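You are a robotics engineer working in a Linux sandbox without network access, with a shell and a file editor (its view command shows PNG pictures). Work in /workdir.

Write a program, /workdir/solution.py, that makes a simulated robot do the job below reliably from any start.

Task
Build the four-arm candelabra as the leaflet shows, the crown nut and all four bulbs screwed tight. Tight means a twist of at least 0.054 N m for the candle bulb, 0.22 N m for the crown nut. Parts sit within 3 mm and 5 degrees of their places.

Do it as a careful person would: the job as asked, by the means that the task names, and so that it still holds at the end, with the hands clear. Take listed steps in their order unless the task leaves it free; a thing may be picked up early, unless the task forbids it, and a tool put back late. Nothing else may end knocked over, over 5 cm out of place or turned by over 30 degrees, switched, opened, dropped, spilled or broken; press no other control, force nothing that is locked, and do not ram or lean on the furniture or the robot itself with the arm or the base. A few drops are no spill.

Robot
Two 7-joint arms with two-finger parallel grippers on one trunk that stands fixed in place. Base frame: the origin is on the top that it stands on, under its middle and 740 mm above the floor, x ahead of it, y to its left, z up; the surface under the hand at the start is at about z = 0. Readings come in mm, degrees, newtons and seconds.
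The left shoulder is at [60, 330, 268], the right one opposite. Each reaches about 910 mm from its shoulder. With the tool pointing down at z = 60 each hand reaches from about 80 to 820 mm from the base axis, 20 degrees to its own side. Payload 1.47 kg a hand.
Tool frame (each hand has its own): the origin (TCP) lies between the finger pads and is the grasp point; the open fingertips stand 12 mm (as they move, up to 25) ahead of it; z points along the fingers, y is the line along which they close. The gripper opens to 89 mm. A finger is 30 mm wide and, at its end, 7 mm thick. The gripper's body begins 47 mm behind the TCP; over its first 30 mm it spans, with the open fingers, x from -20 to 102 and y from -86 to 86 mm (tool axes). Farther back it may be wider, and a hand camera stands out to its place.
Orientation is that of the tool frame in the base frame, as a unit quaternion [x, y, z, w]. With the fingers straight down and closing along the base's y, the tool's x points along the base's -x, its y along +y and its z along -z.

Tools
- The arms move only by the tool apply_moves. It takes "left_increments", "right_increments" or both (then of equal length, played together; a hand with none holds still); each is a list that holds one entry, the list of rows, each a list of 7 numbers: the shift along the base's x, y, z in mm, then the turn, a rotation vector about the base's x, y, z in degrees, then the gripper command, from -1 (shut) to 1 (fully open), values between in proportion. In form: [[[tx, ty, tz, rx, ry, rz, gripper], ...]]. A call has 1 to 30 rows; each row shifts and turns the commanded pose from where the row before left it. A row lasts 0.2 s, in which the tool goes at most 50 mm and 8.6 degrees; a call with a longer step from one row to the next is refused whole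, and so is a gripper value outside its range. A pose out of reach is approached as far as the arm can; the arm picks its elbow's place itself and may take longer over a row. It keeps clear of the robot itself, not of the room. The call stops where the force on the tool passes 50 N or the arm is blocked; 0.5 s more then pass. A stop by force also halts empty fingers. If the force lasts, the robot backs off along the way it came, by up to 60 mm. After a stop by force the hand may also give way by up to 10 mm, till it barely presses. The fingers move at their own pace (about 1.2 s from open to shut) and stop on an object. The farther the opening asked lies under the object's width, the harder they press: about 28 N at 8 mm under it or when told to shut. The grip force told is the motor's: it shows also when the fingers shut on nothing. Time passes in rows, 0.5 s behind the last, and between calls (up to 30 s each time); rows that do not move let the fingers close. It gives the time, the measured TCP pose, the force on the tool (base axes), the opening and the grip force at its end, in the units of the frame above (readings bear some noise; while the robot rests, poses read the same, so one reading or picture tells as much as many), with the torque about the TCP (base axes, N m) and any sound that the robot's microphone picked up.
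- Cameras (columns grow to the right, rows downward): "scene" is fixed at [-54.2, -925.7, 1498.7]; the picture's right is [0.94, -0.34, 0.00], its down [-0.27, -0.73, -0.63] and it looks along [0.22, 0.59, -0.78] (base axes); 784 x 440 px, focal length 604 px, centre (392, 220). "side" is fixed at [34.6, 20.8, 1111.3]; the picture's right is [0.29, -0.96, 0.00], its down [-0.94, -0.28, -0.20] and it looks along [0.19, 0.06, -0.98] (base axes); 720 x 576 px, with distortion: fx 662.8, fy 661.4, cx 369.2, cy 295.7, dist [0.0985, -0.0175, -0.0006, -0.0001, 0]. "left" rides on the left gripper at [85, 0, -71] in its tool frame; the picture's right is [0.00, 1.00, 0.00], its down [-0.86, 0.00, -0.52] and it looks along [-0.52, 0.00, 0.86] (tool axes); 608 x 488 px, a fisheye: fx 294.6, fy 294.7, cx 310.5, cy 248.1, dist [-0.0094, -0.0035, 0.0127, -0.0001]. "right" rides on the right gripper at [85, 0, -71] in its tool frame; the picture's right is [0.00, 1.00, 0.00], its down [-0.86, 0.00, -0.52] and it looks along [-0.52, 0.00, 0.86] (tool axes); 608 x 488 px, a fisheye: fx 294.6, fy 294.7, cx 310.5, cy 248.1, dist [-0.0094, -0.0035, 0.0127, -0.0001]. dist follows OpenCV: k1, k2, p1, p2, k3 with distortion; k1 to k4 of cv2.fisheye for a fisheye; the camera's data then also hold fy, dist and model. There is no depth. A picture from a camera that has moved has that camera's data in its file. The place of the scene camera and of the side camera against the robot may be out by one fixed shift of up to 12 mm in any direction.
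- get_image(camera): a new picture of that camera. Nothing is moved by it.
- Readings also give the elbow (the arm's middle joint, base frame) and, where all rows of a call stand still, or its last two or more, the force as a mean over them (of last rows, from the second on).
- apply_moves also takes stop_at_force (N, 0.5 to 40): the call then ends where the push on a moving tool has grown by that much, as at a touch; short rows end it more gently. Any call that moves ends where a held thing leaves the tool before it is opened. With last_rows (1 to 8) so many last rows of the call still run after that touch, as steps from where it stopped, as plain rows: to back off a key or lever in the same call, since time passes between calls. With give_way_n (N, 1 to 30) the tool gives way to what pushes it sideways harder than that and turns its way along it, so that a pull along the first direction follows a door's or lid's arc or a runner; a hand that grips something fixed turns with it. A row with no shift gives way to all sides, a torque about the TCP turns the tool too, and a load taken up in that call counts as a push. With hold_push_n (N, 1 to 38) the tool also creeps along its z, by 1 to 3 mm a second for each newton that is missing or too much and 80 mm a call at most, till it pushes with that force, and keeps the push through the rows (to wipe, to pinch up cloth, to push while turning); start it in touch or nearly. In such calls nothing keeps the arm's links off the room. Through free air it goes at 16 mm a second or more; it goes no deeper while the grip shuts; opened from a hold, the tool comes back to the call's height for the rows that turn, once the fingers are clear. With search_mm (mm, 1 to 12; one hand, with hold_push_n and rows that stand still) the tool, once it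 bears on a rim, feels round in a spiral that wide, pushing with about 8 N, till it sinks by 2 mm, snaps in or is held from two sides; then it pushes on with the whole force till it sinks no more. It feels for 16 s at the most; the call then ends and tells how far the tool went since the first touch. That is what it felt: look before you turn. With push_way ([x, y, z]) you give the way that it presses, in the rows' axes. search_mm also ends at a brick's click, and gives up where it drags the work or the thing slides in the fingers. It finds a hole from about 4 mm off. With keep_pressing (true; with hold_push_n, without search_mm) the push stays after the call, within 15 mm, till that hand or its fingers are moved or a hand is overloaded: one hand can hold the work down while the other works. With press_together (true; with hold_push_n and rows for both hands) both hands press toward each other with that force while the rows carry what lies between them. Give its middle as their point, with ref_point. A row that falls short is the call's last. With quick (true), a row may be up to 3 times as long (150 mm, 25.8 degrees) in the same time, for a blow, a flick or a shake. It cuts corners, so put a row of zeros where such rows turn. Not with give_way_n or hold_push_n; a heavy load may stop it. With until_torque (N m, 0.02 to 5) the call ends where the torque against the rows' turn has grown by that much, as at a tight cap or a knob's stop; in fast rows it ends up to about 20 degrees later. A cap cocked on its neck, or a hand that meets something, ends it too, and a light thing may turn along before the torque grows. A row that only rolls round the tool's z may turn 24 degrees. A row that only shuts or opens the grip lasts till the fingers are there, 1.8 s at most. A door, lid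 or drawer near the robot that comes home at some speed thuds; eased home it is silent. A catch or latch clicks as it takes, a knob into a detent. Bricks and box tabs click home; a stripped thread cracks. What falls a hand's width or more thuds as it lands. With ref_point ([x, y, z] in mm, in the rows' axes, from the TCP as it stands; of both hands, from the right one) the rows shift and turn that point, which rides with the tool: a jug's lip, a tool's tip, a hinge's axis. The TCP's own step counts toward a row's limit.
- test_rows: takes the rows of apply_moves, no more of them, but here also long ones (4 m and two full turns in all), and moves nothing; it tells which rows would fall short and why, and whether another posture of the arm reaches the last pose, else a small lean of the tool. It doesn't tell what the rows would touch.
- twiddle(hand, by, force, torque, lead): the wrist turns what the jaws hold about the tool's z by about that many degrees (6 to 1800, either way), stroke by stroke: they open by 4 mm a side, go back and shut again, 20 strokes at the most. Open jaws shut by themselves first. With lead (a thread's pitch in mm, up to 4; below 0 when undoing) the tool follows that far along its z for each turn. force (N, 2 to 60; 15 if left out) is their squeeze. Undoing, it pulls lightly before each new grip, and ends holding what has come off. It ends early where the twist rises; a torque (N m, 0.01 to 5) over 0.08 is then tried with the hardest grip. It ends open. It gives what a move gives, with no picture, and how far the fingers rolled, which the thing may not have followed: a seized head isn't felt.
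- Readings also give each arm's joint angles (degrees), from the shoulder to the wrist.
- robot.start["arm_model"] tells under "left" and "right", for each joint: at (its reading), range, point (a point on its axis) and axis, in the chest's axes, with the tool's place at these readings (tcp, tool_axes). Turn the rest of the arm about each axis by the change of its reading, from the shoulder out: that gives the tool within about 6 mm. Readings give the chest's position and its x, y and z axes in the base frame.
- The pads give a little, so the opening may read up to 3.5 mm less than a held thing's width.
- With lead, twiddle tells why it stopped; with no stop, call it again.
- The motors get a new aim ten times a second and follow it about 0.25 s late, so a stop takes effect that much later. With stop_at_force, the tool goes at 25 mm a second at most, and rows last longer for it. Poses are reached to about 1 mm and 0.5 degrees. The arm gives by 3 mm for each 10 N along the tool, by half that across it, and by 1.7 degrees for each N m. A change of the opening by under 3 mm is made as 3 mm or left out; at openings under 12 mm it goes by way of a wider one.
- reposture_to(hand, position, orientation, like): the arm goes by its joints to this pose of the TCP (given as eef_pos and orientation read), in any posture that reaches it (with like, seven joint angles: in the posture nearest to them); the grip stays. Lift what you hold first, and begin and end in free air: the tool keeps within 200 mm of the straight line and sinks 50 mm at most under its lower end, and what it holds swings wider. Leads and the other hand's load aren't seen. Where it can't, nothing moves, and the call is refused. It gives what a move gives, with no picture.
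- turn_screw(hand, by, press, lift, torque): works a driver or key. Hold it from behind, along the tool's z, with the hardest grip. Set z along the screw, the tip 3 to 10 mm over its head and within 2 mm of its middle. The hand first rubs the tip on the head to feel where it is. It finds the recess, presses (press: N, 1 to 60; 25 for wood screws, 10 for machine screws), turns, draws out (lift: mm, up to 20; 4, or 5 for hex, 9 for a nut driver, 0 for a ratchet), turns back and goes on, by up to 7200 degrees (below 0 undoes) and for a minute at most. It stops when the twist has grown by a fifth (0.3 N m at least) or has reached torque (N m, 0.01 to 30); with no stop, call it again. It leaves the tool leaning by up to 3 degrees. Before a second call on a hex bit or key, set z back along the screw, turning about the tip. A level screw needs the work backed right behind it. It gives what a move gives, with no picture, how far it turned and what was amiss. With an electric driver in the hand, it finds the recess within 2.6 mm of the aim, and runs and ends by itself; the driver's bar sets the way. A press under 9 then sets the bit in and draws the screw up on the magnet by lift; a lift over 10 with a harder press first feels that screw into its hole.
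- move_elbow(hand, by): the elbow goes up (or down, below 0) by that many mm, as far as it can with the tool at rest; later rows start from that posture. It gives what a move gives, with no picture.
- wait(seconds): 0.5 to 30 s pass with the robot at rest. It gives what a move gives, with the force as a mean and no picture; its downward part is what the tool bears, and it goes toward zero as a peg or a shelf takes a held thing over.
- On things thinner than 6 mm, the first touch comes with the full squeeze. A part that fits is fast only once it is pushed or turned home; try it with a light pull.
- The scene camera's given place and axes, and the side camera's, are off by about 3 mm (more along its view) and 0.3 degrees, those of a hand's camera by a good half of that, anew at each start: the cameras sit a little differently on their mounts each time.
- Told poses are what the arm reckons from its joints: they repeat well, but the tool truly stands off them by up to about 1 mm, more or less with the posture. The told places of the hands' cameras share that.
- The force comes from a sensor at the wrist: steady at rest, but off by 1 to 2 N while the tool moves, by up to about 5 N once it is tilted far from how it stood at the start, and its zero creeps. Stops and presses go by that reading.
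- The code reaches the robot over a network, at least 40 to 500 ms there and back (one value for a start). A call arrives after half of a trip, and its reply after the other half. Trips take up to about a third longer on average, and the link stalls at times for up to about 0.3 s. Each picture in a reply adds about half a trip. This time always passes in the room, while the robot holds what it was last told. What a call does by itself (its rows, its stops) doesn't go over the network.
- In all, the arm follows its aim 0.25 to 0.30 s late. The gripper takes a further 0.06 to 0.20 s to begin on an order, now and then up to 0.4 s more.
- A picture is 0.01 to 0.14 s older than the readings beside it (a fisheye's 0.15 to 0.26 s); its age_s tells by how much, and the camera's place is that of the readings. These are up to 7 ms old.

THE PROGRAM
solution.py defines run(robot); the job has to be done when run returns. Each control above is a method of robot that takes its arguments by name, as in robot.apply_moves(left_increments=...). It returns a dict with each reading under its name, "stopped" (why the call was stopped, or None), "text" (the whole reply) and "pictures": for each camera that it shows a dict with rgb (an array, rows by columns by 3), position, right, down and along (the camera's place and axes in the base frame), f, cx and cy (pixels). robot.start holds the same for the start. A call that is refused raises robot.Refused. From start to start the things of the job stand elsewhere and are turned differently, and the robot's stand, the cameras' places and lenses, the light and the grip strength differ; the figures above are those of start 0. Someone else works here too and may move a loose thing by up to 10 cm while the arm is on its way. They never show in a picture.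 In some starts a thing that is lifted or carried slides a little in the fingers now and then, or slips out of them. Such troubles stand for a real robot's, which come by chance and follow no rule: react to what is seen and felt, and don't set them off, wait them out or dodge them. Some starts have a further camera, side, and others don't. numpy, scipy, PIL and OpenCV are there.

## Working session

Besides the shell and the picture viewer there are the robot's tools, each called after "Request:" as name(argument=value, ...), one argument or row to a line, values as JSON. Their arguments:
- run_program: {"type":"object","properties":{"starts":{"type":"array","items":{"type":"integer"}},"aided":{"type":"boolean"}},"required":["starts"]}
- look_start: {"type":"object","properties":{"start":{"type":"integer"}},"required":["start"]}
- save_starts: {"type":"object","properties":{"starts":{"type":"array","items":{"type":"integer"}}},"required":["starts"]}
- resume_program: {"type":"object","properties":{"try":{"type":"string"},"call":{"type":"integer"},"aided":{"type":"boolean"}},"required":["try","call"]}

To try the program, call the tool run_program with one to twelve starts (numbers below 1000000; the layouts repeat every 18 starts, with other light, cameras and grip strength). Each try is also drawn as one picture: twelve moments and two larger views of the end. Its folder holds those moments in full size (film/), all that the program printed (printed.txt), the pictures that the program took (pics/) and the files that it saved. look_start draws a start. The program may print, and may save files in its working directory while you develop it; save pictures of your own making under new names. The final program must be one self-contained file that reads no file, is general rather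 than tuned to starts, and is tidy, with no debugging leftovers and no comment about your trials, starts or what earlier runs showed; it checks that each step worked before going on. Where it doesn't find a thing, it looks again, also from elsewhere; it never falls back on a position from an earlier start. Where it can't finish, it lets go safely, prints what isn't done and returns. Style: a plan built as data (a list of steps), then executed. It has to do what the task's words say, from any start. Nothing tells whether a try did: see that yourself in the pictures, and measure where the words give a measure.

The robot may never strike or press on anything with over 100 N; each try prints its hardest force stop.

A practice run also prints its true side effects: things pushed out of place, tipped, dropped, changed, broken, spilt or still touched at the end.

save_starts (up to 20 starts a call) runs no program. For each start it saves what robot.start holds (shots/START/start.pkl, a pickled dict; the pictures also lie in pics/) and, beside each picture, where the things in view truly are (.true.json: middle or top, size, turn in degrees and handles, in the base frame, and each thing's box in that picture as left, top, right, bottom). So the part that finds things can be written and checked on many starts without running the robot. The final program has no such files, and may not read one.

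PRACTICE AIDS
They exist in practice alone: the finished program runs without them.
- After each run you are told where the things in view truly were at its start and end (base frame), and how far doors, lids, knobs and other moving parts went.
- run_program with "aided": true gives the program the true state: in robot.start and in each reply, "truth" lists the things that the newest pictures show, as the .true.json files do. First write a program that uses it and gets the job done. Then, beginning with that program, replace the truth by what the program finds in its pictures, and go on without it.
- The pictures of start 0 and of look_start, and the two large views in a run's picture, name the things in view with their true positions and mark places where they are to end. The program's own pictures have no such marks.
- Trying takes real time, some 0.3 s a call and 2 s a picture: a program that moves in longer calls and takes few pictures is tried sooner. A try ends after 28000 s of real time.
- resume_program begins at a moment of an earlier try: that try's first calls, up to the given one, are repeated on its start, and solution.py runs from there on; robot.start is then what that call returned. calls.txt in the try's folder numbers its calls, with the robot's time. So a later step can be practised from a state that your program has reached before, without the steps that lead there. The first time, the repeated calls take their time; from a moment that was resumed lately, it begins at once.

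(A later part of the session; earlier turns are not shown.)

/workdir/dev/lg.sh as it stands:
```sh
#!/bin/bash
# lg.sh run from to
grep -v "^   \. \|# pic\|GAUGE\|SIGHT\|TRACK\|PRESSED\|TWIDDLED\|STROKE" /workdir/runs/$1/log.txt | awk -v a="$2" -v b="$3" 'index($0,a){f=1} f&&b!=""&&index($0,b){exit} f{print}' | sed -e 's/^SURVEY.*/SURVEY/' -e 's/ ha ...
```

Request:
run_program(
  starts=[3600,3601,3602,3603,3604,3605,3606,3607,3608,3609],
)

```text
start 3600: the program ran to its end; ended at 2480 s after 1463 calls; force stops 0; side effects: none; picture: runs/032_start3600/film.png
truly, at the start (base frame, mm): candelabra stand middle [327.0, 80.0, 55.0], turned -72.0 degrees; candelabra arm middle [408.0, 494.0, 54.0], turned 169.0 degrees; enamel drip cup middle [209.0, 514.0, 7.0], turned -101.0 degrees; candle sleeve middle [470.0, 32.0, 19.0], turned -80.0 degrees; candelabra arm middle [396.0, 436.0, 54.0], turned 169.0 degrees; enamel drip cup middle [152.0, 408.0, 7.0], turned -115.0 degrees; candle sleeve middle [340.0, -88.0, 19.0], turned -114.0 degrees; candelabra arm middle [385.0, 377.0, 54.0], turned 169.0 degrees; enamel drip cup middle [140.0, 229.0, 7.0], turned -115.0 degrees; candle sleeve middle [331.0, -194.0, 19.0], turned -91.0 degrees; candelabra arm middle [373.0, 318.0, 54.0], turned 169.0 degrees; enamel drip cup middle [315.0, 218.0, 7.0], turned -85.0 degrees; candle sleeve middle [239.0, -205.0, 19.0], turned -80.0 degrees; candle bulb middle [448.0, -119.0, 51.0], turned 79.0 degrees; candle bulb middle [437.0, -178.0, 51.0], turned 79.0 degrees; candle bulb middle [426.0, -237.0, 51.0], turned 79.0 degrees
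truly, at the end (base frame, mm): candelabra stand middle [327.0, 80.0, 55.0], turned -72.0 degrees; candelabra arm middle [262.0, 59.0, 104.0], turned -163.0 degrees; enamel drip cup middle [294.0, 183.0, 111.0], turned 22.0 degrees; candle sleeve middle [358.0, -25.0, 127.0], turned -34.0 degrees; candelabra arm middle [347.0, 14.0, 104.0], turned -74.0 degrees; enamel drip cup middle [359.0, -25.0, 111.0], turned 65.0 degrees; candle sleeve middle [431.0, 112.0, 127.0], turned -81.0 degrees; candelabra arm middle [393.0, 100.0, 104.0], turned 17.0 degrees; enamel drip cup middle [223.0, 47.0, 111.0], turned -22.0 degrees; candle sleeve middle [294.0, 183.0, 127.0], turned -178.0 degrees; candelabra arm middle [307.0, 145.0, 104.0], turned 107.0 degrees; enamel drip cup middle [431.0, 112.0, 111.0], turned 52.0 degrees; candle sleeve middle [223.0, 47.0, 127.0], turned -13.0 degrees; candle bulb middle [359.0, -25.0, 173.0], turned 158.0 degrees; candle bulb middle [295.0, 184.0, 172.0], turned -114.0 degrees; candle bulb middle [431.0, 112.0, 172.0], turned 7.0 degrees
set in arm 2: the arm slipped out of the fingers
set in arm 2: the arm slipped out of the fingers
set in arm 3: the arm had to be laid down for a better hold
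set in arm 4: the arm had to be laid down for a better hold
set on drip cup 3: the drip cup is not where it was
The candelabra is built.

start 3601: the program ran to its end; ended at 2031 s after 856 calls; force stops 0; side effects: none; picture: runs/032_start3601/film.png
truly, at the start (base frame, mm): candelabra stand middle [334.0, -14.0, 55.0], turned -31.0 degrees; candelabra arm middle [417.0, 390.0, 54.0], turned 163.0 degrees; enamel drip cup middle [150.0, 274.0, 7.0], turned -103.0 degrees; candle sleeve middle [281.0, -159.0, 19.0], turned -70.0 degrees; candelabra arm middle [399.0, 333.0, 54.0], turned 163.0 degrees; enamel drip cup middle [248.0, 369.0, 7.0], turned -80.0 degrees; candle sleeve middle [200.0, -222.0, 19.0], turned -103.0 degrees; candelabra arm middle [382.0, 275.0, 54.0], turned 163.0 degrees; enamel drip cup middle [164.0, 140.0, 7.0], turned -113.0 degrees; candle sleeve middle [242.0, -283.0, 19.0], turned -82.0 degrees; candelabra arm middle [365.0, 218.0, 54.0], turned 163.0 degrees; enamel drip cup middle [239.0, 184.0, 7.0], turned -84.0 degrees; candle sleeve middle [344.0, -341.0, 19.0], turned -72.0 degrees; candle bulb middle [441.0, -206.0, 51.0], turned 80.0 degrees; candle bulb middle [431.0, -265.0, 51.0], turned 80.0 degrees; candle bulb middle [420.0, -325.0, 51.0], turned 80.0 degrees
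truly, at the end (base frame, mm): candelabra stand middle [333.0, -14.0, 55.0], turned -31.0 degrees; candelabra arm middle [392.0, -50.0, 104.0], turned -31.0 degrees; enamel drip cup middle [275.0, -107.0, 111.0], turned -136.0 degrees; candle sleeve middle [240.0, 43.0, 127.0], turned -42.0 degrees; candelabra arm middle [275.0, 21.0, 104.0], turned 148.0 degrees; enamel drip cup middle [240.0, 43.0, 111.0], turned -39.0 degrees; candle sleeve middle [390.0, 78.0, 127.0], turned -90.0 degrees; candelabra arm middle [297.0, -72.0, 104.0], turned -122.0 degrees; enamel drip cup middle [391.0, 78.0, 111.0], turned 156.0 degrees; candle sleeve middle [275.0, -107.0, 127.0], turned -84.0 degrees; candelabra arm middle [369.0, 44.0, 104.0], turned 58.0 degrees; enamel drip cup middle [427.0, -71.0, 111.0], turned 80.0 degrees; candle sleeve middle [426.0, -71.0, 127.0], turned -28.0 degrees; candle bulb middle [275.0, -107.0, 173.0], turned 20.0 degrees; candle bulb middle [427.0, -71.0, 172.0], turned 4.0 degrees; candle bulb middle [391.0, 79.0, 172.0], turned 33.0 degrees
The candelabra is built.

start 3602: the program ran to its end; ended at 1958 s after 973 calls; force stops 0; side effects: none; picture: runs/032_start3602/film.png
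truly, at the start (base frame, mm): candelabra stand middle [313.0, 23.0, 55.0], turned -74.0 degrees; candelabra arm middle [405.0, 363.0, 54.0], turned -178.0 degrees; enamel drip cup middle [164.0, 290.0, 7.0], turned -73.0 degrees; candle sleeve middle [360.0, -142.0, 19.0], turned -84.0 degrees; candelabra arm middle [408.0, 303.0, 54.0], turned -178.0 degrees; enamel drip cup middle [127.0, 205.0, 7.0], turned -118.0 degrees; candle sleeve middle [322.0, -260.0, 19.0], turned -73.0 degrees; candelabra arm middle [410.0, 244.0, 54.0], turned -178.0 degrees; enamel drip cup middle [281.0, 253.0, 7.0], turned -81.0 degrees; candle sleeve middle [343.0, -189.0, 19.0], turned -97.0 degrees; candelabra arm middle [413.0, 184.0, 54.0], turned -178.0 degrees; enamel drip cup middle [234.0, 182.0, 7.0], turned -86.0 degrees; candle sleeve middle [304.0, -410.0, 19.0], turned -94.0 degrees; candle bulb middle [467.0, -127.0, 51.0], turned 86.0 degrees; candle bulb middle [463.0, -187.0, 51.0], turned 86.0 degrees; candle bulb middle [458.0, -247.0, 51.0], turned 86.0 degrees
truly, at the end (base frame, mm): candelabra stand middle [313.0, 23.0, 55.0], turned -74.0 degrees; candelabra arm middle [331.0, -43.0, 104.0], turned -75.0 degrees; enamel drip cup middle [342.0, -82.0, 111.0], turned 111.0 degrees; candle sleeve middle [342.0, -82.0, 127.0], turned 21.0 degrees; candelabra arm middle [294.0, 89.0, 104.0], turned 106.0 degrees; enamel drip cup middle [208.0, -7.0, 111.0], turned -84.0 degrees; candle sleeve middle [418.0, 51.0, 127.0], turned 32.0 degrees; candelabra arm middle [379.0, 41.0, 104.0], turned 15.0 degrees; enamel drip cup middle [282.0, 128.0, 111.0], turned -164.0 degrees; candle sleeve middle [208.0, -6.0, 127.0], turned 41.0 degrees; candelabra arm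 middle [247.0, 4.0, 104.0], turned -164.0 degrees; enamel drip cup middle [418.0, 51.0, 111.0], turned -45.0 degrees; candle sleeve middle [282.0, 129.0, 127.0], turned 148.0 degrees; candle bulb middle [418.0, 51.0, 172.0], turned 163.0 degrees; candle bulb middle [282.0, 128.0, 173.0], turned 179.0 degrees; candle bulb middle [208.0, -7.0, 173.0], turned 29.0 degrees
set on sleeve 3: the fingers did not close on the part
The candelabra is built.

start 3603: the program ran to its end; ended at 1814 s after 961 calls; force stops 0; side effects: none; picture: runs/032_start3603/film.png
truly, at the start (base frame, mm): candelabra stand middle [297.0, 37.0, 55.0], turned -38.0 degrees; candelabra arm middle [358.0, 375.0, 54.0], turned -179.0 degrees; enamel drip cup middle [112.0, 423.0, 7.0], turned -65.0 degrees; candle sleeve middle [261.0, -159.0, 19.0], turned -68.0 degrees; candelabra arm middle [359.0, 316.0, 54.0], turned -179.0 degrees; enamel drip cup middle [209.0, 393.0, 7.0], turned -119.0 degrees; candle sleeve middle [235.0, -245.0, 19.0], turned -112.0 degrees; candelabra arm middle [361.0, 256.0, 54.0], turned -179.0 degrees; enamel drip cup middle [98.0, 177.0, 7.0], turned -94.0 degrees; candle sleeve middle [171.0, -285.0, 19.0], turned -92.0 degrees; candelabra arm middle [362.0, 196.0, 54.0], turned -179.0 degrees; enamel drip cup middle [239.0, 196.0, 7.0], turned -71.0 degrees; candle sleeve middle [255.0, -362.0, 19.0], turned -72.0 degrees; candle bulb middle [415.0, -141.0, 51.0], turned 67.0 degrees; candle bulb middle [392.0, -196.0, 51.0], turned 67.0 degrees; candle bulb middle [369.0, -251.0, 51.0], turned 67.0 degrees
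truly, at the end (base frame, mm): candelabra stand middle [297.0, 37.0, 55.0], turned -38.0 degrees; candelabra arm middle [350.0, -6.0, 104.0], turned -39.0 degrees; enamel drip cup middle [230.0, -49.0, 111.0], turned -73.0 degrees; candle sleeve middle [381.0, -32.0, 127.0], turned 44.0 degrees; candelabra arm middle [243.0, 80.0, 104.0], turned 141.0 degrees; enamel drip cup middle [211.0, 105.0, 111.0], turned -173.0 degrees; candle sleeve middle [366.0, 122.0, 127.0], turned 135.0 degrees; candelabra arm middle [255.0, -17.0, 104.0], turned -128.0 degrees; enamel drip cup middle [366.0, 122.0, 111.0], turned -103.0 degrees; candle sleeve middle [212.0, 105.0, 127.0], turned -69.0 degrees; candelabra arm middle [340.0, 91.0, 104.0], turned 51.0 degrees; enamel drip cup middle [382.0, -32.0, 111.0], turned -174.0 degrees; candle sleeve middle [230.0, -48.0, 127.0], turned -156.0 degrees; candle bulb middle [365.0, 122.0, 173.0], turned -15.0 degrees; candle bulb middle [382.0, -32.0, 173.0], turned -164.0 degrees; candle bulb middle [212.0, 105.0, 172.0], turned -42.0 degrees
set in arm 4: the arm has moved between the fingers
The candelabra is built.

start 3604: the program ran to its end; ended at 1802 s after 864 calls; force stops 0; side effects: none; picture: runs/032_start3604/film.png
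truly, at the start (base frame, mm): candelabra stand middle [259.0, 12.0, 55.0], turned -21.0 degrees; candelabra arm middle [355.0, 397.0, 54.0], turned 172.0 degrees; enamel drip cup middle [114.0, 485.0, 7.0], turned -118.0 degrees; candle sleeve middle [220.0, -131.0, 19.0], turned -121.0 degrees; candelabra arm middle [347.0, 337.0, 54.0], turned 172.0 degrees; enamel drip cup middle [161.0, 361.0, 7.0], turned -85.0 degrees; candle sleeve middle [269.0, -150.0, 19.0], turned -90.0 degrees; candelabra arm middle [339.0, 278.0, 54.0], turned 172.0 degrees; enamel drip cup middle [129.0, 221.0, 7.0], turned -92.0 degrees; candle sleeve middle [151.0, -230.0, 19.0], turned -58.0 degrees; candelabra arm middle [330.0, 218.0, 54.0], turned 172.0 degrees; enamel drip cup middle [210.0, 199.0, 7.0], turned -83.0 degrees; candle sleeve middle [320.0, -300.0, 19.0], turned -115.0 degrees; candle bulb middle [410.0, -124.0, 51.0], turned 94.0 degrees; candle bulb middle [414.0, -184.0, 51.0], turned 94.0 degrees; candle bulb middle [418.0, -244.0, 51.0], turned 94.0 degrees
truly, at the end (base frame, mm): candelabra stand middle [259.0, 11.0, 55.0], turned -21.0 degrees; candelabra arm middle [284.0, 75.0, 104.0], turned 69.0 degrees; enamel drip cup middle [298.0, 113.0, 111.0], turned 55.0 degrees; candle sleeve middle [218.0, -90.0, 127.0], turned -9.0 degrees; candelabra arm middle [323.0, -14.0, 104.0], turned -22.0 degrees; enamel drip cup middle [218.0, -90.0, 111.0], turned -153.0 degrees; candle sleeve middle [361.0, -29.0, 127.0], turned 84.0 degrees; candelabra arm middle [234.0, -53.0, 104.0], turned -112.0 degrees; enamel drip cup middle [157.0, 49.0, 111.0], turned -22.0 degrees; candle sleeve middle [298.0, 113.0, 127.0], turned -64.0 degrees; candelabra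 arm middle [195.0, 35.0, 104.0], turned 159.0 degrees; enamel drip cup middle [361.0, -29.0, 111.0], turned 91.0 degrees; candle sleeve middle [157.0, 49.0, 127.0], turned 60.0 degrees; candle bulb middle [218.0, -90.0, 173.0], turned 13.0 degrees; candle bulb middle [361.0, -29.0, 172.0], turned -1.0 degrees; candle bulb middle [298.0, 113.0, 172.0], turned 179.0 degrees
The candelabra is built.

start 3605: the program ran to its end; ended at 1785 s after 983 calls; force stops 0; side effects: none; picture: runs/032_start3605/film.png
truly, at the start (base frame, mm): candelabra stand middle [309.0, 9.0, 55.0], turned -30.0 degrees; candelabra arm middle [398.0, 414.0, 54.0], turned -175.0 degrees; enamel drip cup middle [177.0, 432.0, 7.0], turned -86.0 degrees; candle sleeve middle [323.0, -220.0, 19.0], turned -94.0 degrees; candelabra arm middle [404.0, 354.0, 54.0], turned -175.0 degrees; enamel drip cup middle [175.0, 278.0, 7.0], turned -80.0 degrees; candle sleeve middle [274.0, -275.0, 19.0], turned -73.0 degrees; candelabra arm middle [409.0, 295.0, 54.0], turned -175.0 degrees; enamel drip cup middle [323.0, 154.0, 7.0], turned -106.0 degrees; candle sleeve middle [236.0, -335.0, 19.0], turned -86.0 degrees; candelabra arm middle [415.0, 235.0, 54.0], turned -175.0 degrees; enamel drip cup middle [164.0, 130.0, 7.0], turned -102.0 degrees; candle sleeve middle [230.0, -406.0, 19.0], turned -53.0 degrees; candle bulb middle [465.0, -158.0, 51.0], turned 70.0 degrees; candle bulb middle [444.0, -214.0, 51.0], turned 70.0 degrees; candle bulb middle [423.0, -271.0, 51.0], turned 70.0 degrees
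truly, at the end (base frame, mm): candelabra stand middle [309.0, 9.0, 55.0], turned -30.0 degrees; candelabra arm middle [275.0, -51.0, 104.0], turned -120.0 degrees; enamel drip cup middle [255.0, -86.0, 111.0], turned 155.0 degrees; candle sleeve middle [215.0, 63.0, 127.0], turned 56.0 degrees; candelabra arm middle [344.0, 68.0, 104.0], turned 59.0 degrees; enamel drip cup middle [215.0, 63.0, 111.0], turned -50.0 degrees; candle sleeve middle [255.0, -86.0, 127.0], turned -58.0 degrees; candelabra arm middle [368.0, -26.0, 104.0], turned -31.0 degrees; enamel drip cup middle [402.0, -47.0, 111.0], turned 58.0 degrees; candle sleeve middle [403.0, -47.0, 127.0], turned -133.0 degrees; candelabra arm middle [250.0, 43.0, 104.0], turned 150.0 degrees; enamel drip cup middle [365.0, 102.0, 111.0], turned -42.0 degrees; candle sleeve middle [365.0, 102.0, 127.0], turned 155.0 degrees; candle bulb middle [365.0, 102.0, 173.0], turned 9.0 degrees; candle bulb middle [215.0, 63.0, 172.0], turned -80.0 degrees; candle bulb middle [403.0, -47.0, 173.0], turned -21.0 degrees
set on drip cup 3: the fingers did not close on the part
The candelabra is built.

start 3606: the program ran to its end; ended at 2121 s after 951 calls; force stops 0; side effects: none; picture: runs/032_start3606/film.png
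truly, at the start (base frame, mm): candelabra stand middle [357.0, 87.0, 55.0], turned -67.0 degrees; candelabra arm middle [404.0, 420.0, 54.0], turned 169.0 degrees; enamel drip cup middle [146.0, 408.0, 7.0], turned -108.0 degrees; candle sleeve middle [376.0, -59.0, 19.0], turned -77.0 degrees; candelabra arm middle [393.0, 361.0, 54.0], turned 169.0 degrees; enamel drip cup middle [251.0, 456.0, 7.0], turned -111.0 degrees; candle sleeve middle [307.0, -84.0, 19.0], turned -119.0 degrees; candelabra arm middle [381.0, 303.0, 54.0], turned 169.0 degrees; enamel drip cup middle [242.0, 377.0, 7.0], turned -91.0 degrees; candle sleeve middle [394.0, -125.0, 19.0], turned -105.0 degrees; candelabra arm middle [370.0, 244.0, 54.0], turned 169.0 degrees; enamel drip cup middle [239.0, 233.0, 7.0], turned -110.0 degrees; candle sleeve middle [364.0, -278.0, 19.0], turned -102.0 degrees; candle bulb middle [459.0, -141.0, 51.0], turned 94.0 degrees; candle bulb middle [463.0, -201.0, 51.0], turned 94.0 degrees; candle bulb middle [467.0, -261.0, 51.0], turned 94.0 degrees
truly, at the end (base frame, mm): candelabra stand middle [357.0, 87.0, 55.0], turned -67.0 degrees; candelabra arm middle [384.0, 23.0, 104.0], turned -67.0 degrees; enamel drip cup middle [400.0, -14.0, 111.0], turned 80.0 degrees; candle sleeve middle [457.0, 129.0, 127.0], turned -69.0 degrees; candelabra arm middle [330.0, 150.0, 104.0], turned 113.0 degrees; enamel drip cup middle [315.0, 187.0, 111.0], turned 47.0 degrees; candle sleeve middle [400.0, -14.0, 127.0], turned -152.0 degrees; candelabra arm middle [420.0, 113.0, 104.0], turned 23.0 degrees; enamel drip cup middle [257.0, 43.0, 111.0], turned -48.0 degrees; candle sleeve middle [258.0, 43.0, 127.0], turned -22.0 degrees; candelabra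 arm middle [294.0, 59.0, 104.0], turned -157.0 degrees; enamel drip cup middle [457.0, 129.0, 111.0], turned -178.0 degrees; candle sleeve middle [314.0, 187.0, 127.0], turned 130.0 degrees; candle bulb middle [399.0, -14.0, 172.0], turned -3.0 degrees; candle bulb middle [458.0, 129.0, 172.0], turned 134.0 degrees; candle bulb middle [314.0, 187.0, 173.0], turned 26.0 degrees
set on sleeve 1: the fingers did not close on the part
The candelabra is built.

start 3607: the program ran to its end; ended at 1817 s after 837 calls; force stops 0; side effects: none; picture: runs/032_start3607/film.png
truly, at the start (base frame, mm): candelabra stand middle [325.0, 3.0, 55.0], turned -52.0 degrees; candelabra arm middle [394.0, 360.0, 54.0], turned 178.0 degrees; enamel drip cup middle [368.0, 451.0, 7.0], turned -122.0 degrees; candle sleeve middle [453.0, -134.0, 19.0], turned -101.0 degrees; candelabra arm middle [392.0, 300.0, 54.0], turned 178.0 degrees; enamel drip cup middle [254.0, 374.0, 7.0], turned -82.0 degrees; candle sleeve middle [324.0, -170.0, 19.0], turned -79.0 degrees; candelabra arm middle [390.0, 240.0, 54.0], turned 178.0 degrees; enamel drip cup middle [151.0, 195.0, 7.0], turned -107.0 degrees; candle sleeve middle [211.0, -283.0, 19.0], turned -75.0 degrees; candelabra arm middle [387.0, 180.0, 54.0], turned 178.0 degrees; enamel drip cup middle [162.0, 87.0, 7.0], turned -68.0 degrees; candle sleeve middle [346.0, -313.0, 19.0], turned -65.0 degrees; candle bulb middle [417.0, -207.0, 51.0], turned 103.0 degrees; candle bulb middle [431.0, -265.0, 51.0], turned 103.0 degrees; candle bulb middle [445.0, -324.0, 51.0], turned 103.0 degrees
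truly, at the end (base frame, mm): candelabra stand middle [325.0, 3.0, 55.0], turned -52.0 degrees; candelabra arm middle [367.0, -51.0, 104.0], turned -52.0 degrees; enamel drip cup middle [258.0, 88.0, 111.0], turned -39.0 degrees; candle sleeve middle [258.0, 88.0, 127.0], turned -92.0 degrees; candelabra arm middle [282.0, 57.0, 104.0], turned 128.0 degrees; enamel drip cup middle [239.0, -65.0, 111.0], turned 121.0 degrees; candle sleeve middle [393.0, -83.0, 127.0], turned 18.0 degrees; candelabra arm middle [379.0, 45.0, 104.0], turned 37.0 degrees; enamel drip cup middle [393.0, -83.0, 111.0], turned 156.0 degrees; candle sleeve middle [412.0, 70.0, 127.0], turned -67.0 degrees; candelabra arm middle [271.0, -40.0, 104.0], turned -142.0 degrees; enamel drip cup middle [412.0, 69.0, 111.0], turned -99.0 degrees; candle sleeve middle [239.0, -65.0, 127.0], turned 90.0 degrees; candle bulb middle [392.0, -83.0, 173.0], turned 9.0 degrees; candle bulb middle [239.0, -64.0, 173.0], turned 23.0 degrees; candle bulb middle [257.0, 89.0, 172.0], turned 36.0 degrees
The candelabra is built.

start 3608: the program ran to its end; ended at 1965 s after 920 calls; force stops 0; side effects: none; picture: runs/032_start3608/film.png
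truly, at the start (base frame, mm): candelabra stand middle [343.0, 72.0, 55.0], turned -19.0 degrees; candelabra arm middle [414.0, 443.0, 54.0], turned -179.0 degrees; enamel drip cup middle [151.0, 388.0, 7.0], turned -128.0 degrees; candle sleeve middle [311.0, -69.0, 19.0], turned -114.0 degrees; candelabra arm middle [416.0, 383.0, 54.0], turned -179.0 degrees; enamel drip cup middle [239.0, 420.0, 7.0], turned -109.0 degrees; candle sleeve middle [296.0, -171.0, 19.0], turned -84.0 degrees; candelabra arm middle [417.0, 323.0, 54.0], turned -179.0 degrees; enamel drip cup middle [184.0, 307.0, 7.0], turned -91.0 degrees; candle sleeve middle [306.0, -224.0, 19.0], turned -125.0 degrees; candelabra arm middle [418.0, 263.0, 54.0], turned -179.0 degrees; enamel drip cup middle [135.0, 169.0, 7.0], turned -86.0 degrees; candle sleeve middle [232.0, -316.0, 19.0], turned -76.0 degrees; candle bulb middle [405.0, -112.0, 51.0], turned 102.0 degrees; candle bulb middle [417.0, -170.0, 51.0], turned 102.0 degrees; candle bulb middle [430.0, -229.0, 51.0], turned 102.0 degrees
truly, at the end (base frame, mm): candelabra stand middle [343.0, 72.0, 55.0], turned -19.0 degrees; candelabra arm middle [320.0, 7.0, 104.0], turned -110.0 degrees; enamel drip cup middle [307.0, -32.0, 111.0], turned 30.0 degrees; candle sleeve middle [379.0, 175.0, 127.0], turned 68.0 degrees; candelabra arm middle [408.0, 50.0, 104.0], turned -19.0 degrees; enamel drip cup middle [379.0, 175.0, 111.0], turned 171.0 degrees; candle sleeve middle [307.0, -31.0, 127.0], turned 75.0 degrees; candelabra arm middle [365.0, 137.0, 104.0], turned 71.0 degrees; enamel drip cup middle [240.0, 107.0, 111.0], turned -80.0 degrees; candle sleeve middle [446.0, 37.0, 127.0], turned -38.0 degrees; candelabra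 arm middle [278.0, 94.0, 104.0], turned 161.0 degrees; enamel drip cup middle [446.0, 36.0, 111.0], turned -151.0 degrees; candle sleeve middle [240.0, 107.0, 127.0], turned -34.0 degrees; candle bulb middle [446.0, 36.0, 172.0], turned 24.0 degrees; candle bulb middle [307.0, -31.0, 172.0], turned -22.0 degrees; candle bulb middle [240.0, 107.0, 173.0], turned 40.0 degrees
set on sleeve 1: the fingers did not close on the part
The candelabra is built.

start 3609: the program ran to its end; ended at 2088 s after 1274 calls; force stops 0; side effects: none; picture: runs/032_start3609/film.png
truly, at the start (base frame, mm): candelabra stand middle [322.0, 23.0, 55.0], turned -49.0 degrees; candelabra arm middle [339.0, 391.0, 54.0], turned -173.0 degrees; enamel drip cup middle [76.0, 451.0, 7.0], turned -113.0 degrees; candle sleeve middle [268.0, -126.0, 19.0], turned -73.0 degrees; candelabra arm middle [346.0, 332.0, 54.0], turned -173.0 degrees; enamel drip cup middle [222.0, 419.0, 7.0], turned -74.0 degrees; candle sleeve middle [214.0, -168.0, 19.0], turned -96.0 degrees; candelabra arm middle [353.0, 272.0, 54.0], turned -173.0 degrees; enamel drip cup middle [96.0, 227.0, 7.0], turned -120.0 degrees; candle sleeve middle [253.0, -288.0, 19.0], turned -84.0 degrees; candelabra arm middle [360.0, 213.0, 54.0], turned -173.0 degrees; enamel drip cup middle [184.0, 210.0, 7.0], turned -99.0 degrees; candle sleeve middle [240.0, -366.0, 19.0], turned -95.0 degrees; candle bulb middle [354.0, -146.0, 51.0], turned 92.0 degrees; candle bulb middle [356.0, -206.0, 51.0], turned 92.0 degrees; candle bulb middle [359.0, -266.0, 51.0], turned 92.0 degrees
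truly, at the end (base frame, mm): candelabra stand middle [321.0, 23.0, 55.0], turned -49.0 degrees; candelabra arm middle [367.0, -28.0, 104.0], turned -49.0 degrees; enamel drip cup middle [249.0, 106.0, 111.0], turned 84.0 degrees; candle sleeve middle [394.0, -58.0, 127.0], turned -168.0 degrees; candelabra arm middle [373.0, 69.0, 104.0], turned 41.0 degrees; enamel drip cup middle [404.0, 95.0, 111.0], turned 147.0 degrees; candle sleeve middle [404.0, 96.0, 127.0], turned 4.0 degrees; candelabra arm middle [276.0, 75.0, 104.0], turned 131.0 degrees; enamel drip cup middle [239.0, -49.0, 111.0], turned 11.0 degrees; candle sleeve middle [249.0, 106.0, 127.0], turned -103.0 degrees; candelabra arm middle [270.0, -22.0, 104.0], turned -139.0 degrees; enamel drip cup middle [394.0, -58.0, 111.0], turned -27.0 degrees; candle sleeve middle [240.0, -48.0, 127.0], turned 71.0 degrees; candle bulb middle [239.0, -49.0, 172.0], turned 30.0 degrees; candle bulb middle [394.0, -59.0, 172.0], turned 15.0 degrees; candle bulb middle [404.0, 95.0, 173.0], turned -32.0 degrees
set in arm 2: the arm has moved between the fingers
set in arm 3: the arm has moved between the fingers
set in arm 3: the arm has moved between the fingers
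set on drip cup 3: the drip cup slipped out of the fingers
The candelabra is built.
```

```bash
cd /workdir; grep -l CRASH runs/032_*/log.txt; for r in runs/032_*; do echo $r $(grep -c "" $r/log.txt) $(grep -o "hardest press[^,;]*" $r/log.txt | sort | tail -1) $(grep -c blocked $r/log.txt) $(grep -c "HOP REFUSED" $r/log.txt); done; dev/lg.sh 032_start3600 "STEP set in arm 1" "STEP set on the crown" 170
```

```text
runs/032_start3600 1486 0 0
runs/032_start3601 982 0 0
runs/032_start3602 1074 0 0
runs/032_start3603 1065 0 0
runs/032_start3604 984 0 0
runs/032_start3605 1081 0 0
runs/032_start3606 1052 0 0
runs/032_start3607 957 0 0
runs/032_start3608 1021 0 0
runs/032_start3609 1331 0 0
STEP set in arm 1 0
TAKE arm left [373.3 317.5  54.5] [411.7 309.7  61.6 168.4   0.1   2.6] 29.32 
   MEASURE 0.62 [420.3 308.4  36. ] [ -3.6   0.6 168.4]
   MEASURE 0.65 [420.5 308.4  36. ] [ -3.2   0.8 168.5]
SET arm 1 [318.7 106.9 109.2 107.7  -0.5  -0.7] 2.29
   TOUCH [0.3 0.2 2.8]
   STAYED arm 0.64 0.68 [ 1.1 -0.5 -1.2]
STEP set in arm 2 0
TAKE arm left [385.2 376.6  54.5] [423.6 368.9  61.6 168.7  -0.2   2.7] 31.76 
   MEASURE 0.63 [432.3 367.4  36. ] [ -3.4   0.7 168.6]
   MEASURE 0.66 [432.2 367.2  36. ] [ -3.3   1.  168.7]
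FAILED set in arm 2 the arm slipped out of the fingers
   STAYED arm 0.08 0.2 [ 1.9  1.1 -0.5]
   STAYED arm 0.09 0.16 [ 2.7 -1.1 -0.4]
   STAYED arm 0.1 0.29 [ 2.8  0.8 -1.5]
   TRACES arm [121   0]
   LOCATE arm 0.73 [386.5 410.   32.4] 91.31 8.61
SURVEY
STEP set in arm 2 1
TAKE arm left [409.2 494.7  54.9] [447.6 487.2  61.7 168.9  -0.6   2.1] 32.22 
   MEASURE 0.68 [456.1 485.2  36. ] [ -3.5   0.2 168.7]
   MEASURE 0.64 [455.3 485.   36. ] [ -3.2   0.8 168.6]
SET arm 0 [354.9  89.3 108.6  17.4  -0.7   0.5] 3.03
FAILED set in arm 2 the arm slipped out of the fingers
   STAYED arm 0.08 0.15 [1.7 0.4 1.8]
   STAYED arm 0.09 0.19 [1.6 0.2 0.8]
   STAYED arm 0.1 0.27 [ 1.8 -1.5  0. ]
   TRACES arm [124   1   0]
   LOCATE arm 0.79 [508.1 355.9  11.1] 92.56 0.39
SURVEY
STEP set in arm 2 2
TAKE arm left [396.8 434.9  55.1] [355.9 442.6  95.9  79.   -1.9  -0.4] 48.19 
   MEASURE 0.56 [444.1 425.9  36. ] [ -3.5   0.4 168.6]
   MEASURE 0.56 [444.1 425.9  36. ] [ -3.5   0.9 168.7]
SET arm 3 [359.7 -24.2 145.8 197.4   0.6   0.5] 1.22
   TOUCH [0.9 0.  2.2]
   STAYED arm 0.54 0.66 [1.3 1.  0.7]
STEP set in arm 3 0
TAKE arm left [508.1 355.9  10.7] [500.7 395.5  31.6 186.5   0.    0. ] 35.47 ([88. ,  0.7, 18. ]), (27.92435940937088), floor=0, yaws=(0,), push=0, spare=10)
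   MEASURE 0.72 [492.9 307.8   7.1] [71.1 72.8 76.7]
   MEASURE 0.8 [492.5 307.7   6.9] [70.7 72.3 76.9]
   SLID 0.73 [ 0.1  0.  -0. ] [-0.6  1.4 -0. ]
FAILED set in arm 3 the arm had to be laid down for a better hold
   STAYED arm 0.1 0.17 [2.6 0.2 0.6]
   STAYED arm 0.09 0.15 [-0.5  0.9  2.3]
   TRACES arm [75  0]
   LOCATE arm 0.63 [160.7 622.2  12. ] 91.0 0.03
SURVEY
STEP set in arm 3 1
TAKE arm left [160.7 622.2  12. ] [213.  626.4  29.9 317.1   3.3  56. ] 57.13 
   MEASURE 0.78 [112.8 602.4   8.7] [85.9 32.6 38.3]
   MEASURE 0.72 [112.9 602.8   8.4] [85.8 32.2 38.4]
SET arm 2 [228.   31.1 137.9 107.7   0.2 -34.9] 4.75
   TOUCH [-0.  -0.   0.7]
   STAYED arm 0.62 0.7 [ 0.3  0.4 -0.8]
STEP set in arm 4 0
TAKE arm left [385.  409.   32.4] [386.1 383.1  57.6  46.8   0.   25. ] 40.14 ([46.4,  1.6, -4.8]), (8.723446791151943), floor=0, yaws=(0,), push=0, spare=10)
   MEASURE 0.67 [432.  389.4  44. ] [-16.3 122.2 119.6]
   MEASURE 0.68 [432.1 389.1  43.4] [-15.3 122.  120.2]
FAILED set in arm 4 the arm had to be laid down for a better hold
   STAYED arm 0.1 0.21 [2.2 1.4 0.1]
   TRACES arm [110   0]
   LOCATE arm 0.73 [158.7 629.4  10.3] 93.04 -0.88
SURVEY
STEP set in arm 4 1
TAKE arm left [158.7 629.4  11.1] [125.4 592.4  33.1 358.4  -5.5 -37.9] 57.43 
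   MEASURE 0.64 [178.9 674.4   7.3] [ 64.1 -75.3 -68.3]
   MEASURE 0.57 [179.1 674.6   7.3] [ 63.7 -74.5 -69.1]
SET arm 0 [424.8 131.7 134.1 107.9  -0.1  55. ] 6.86
   TOUCH [ 0.5  0.2 15.7]
   STAYED arm 0.56 0.67 [0.8 0.6 0.4]
```

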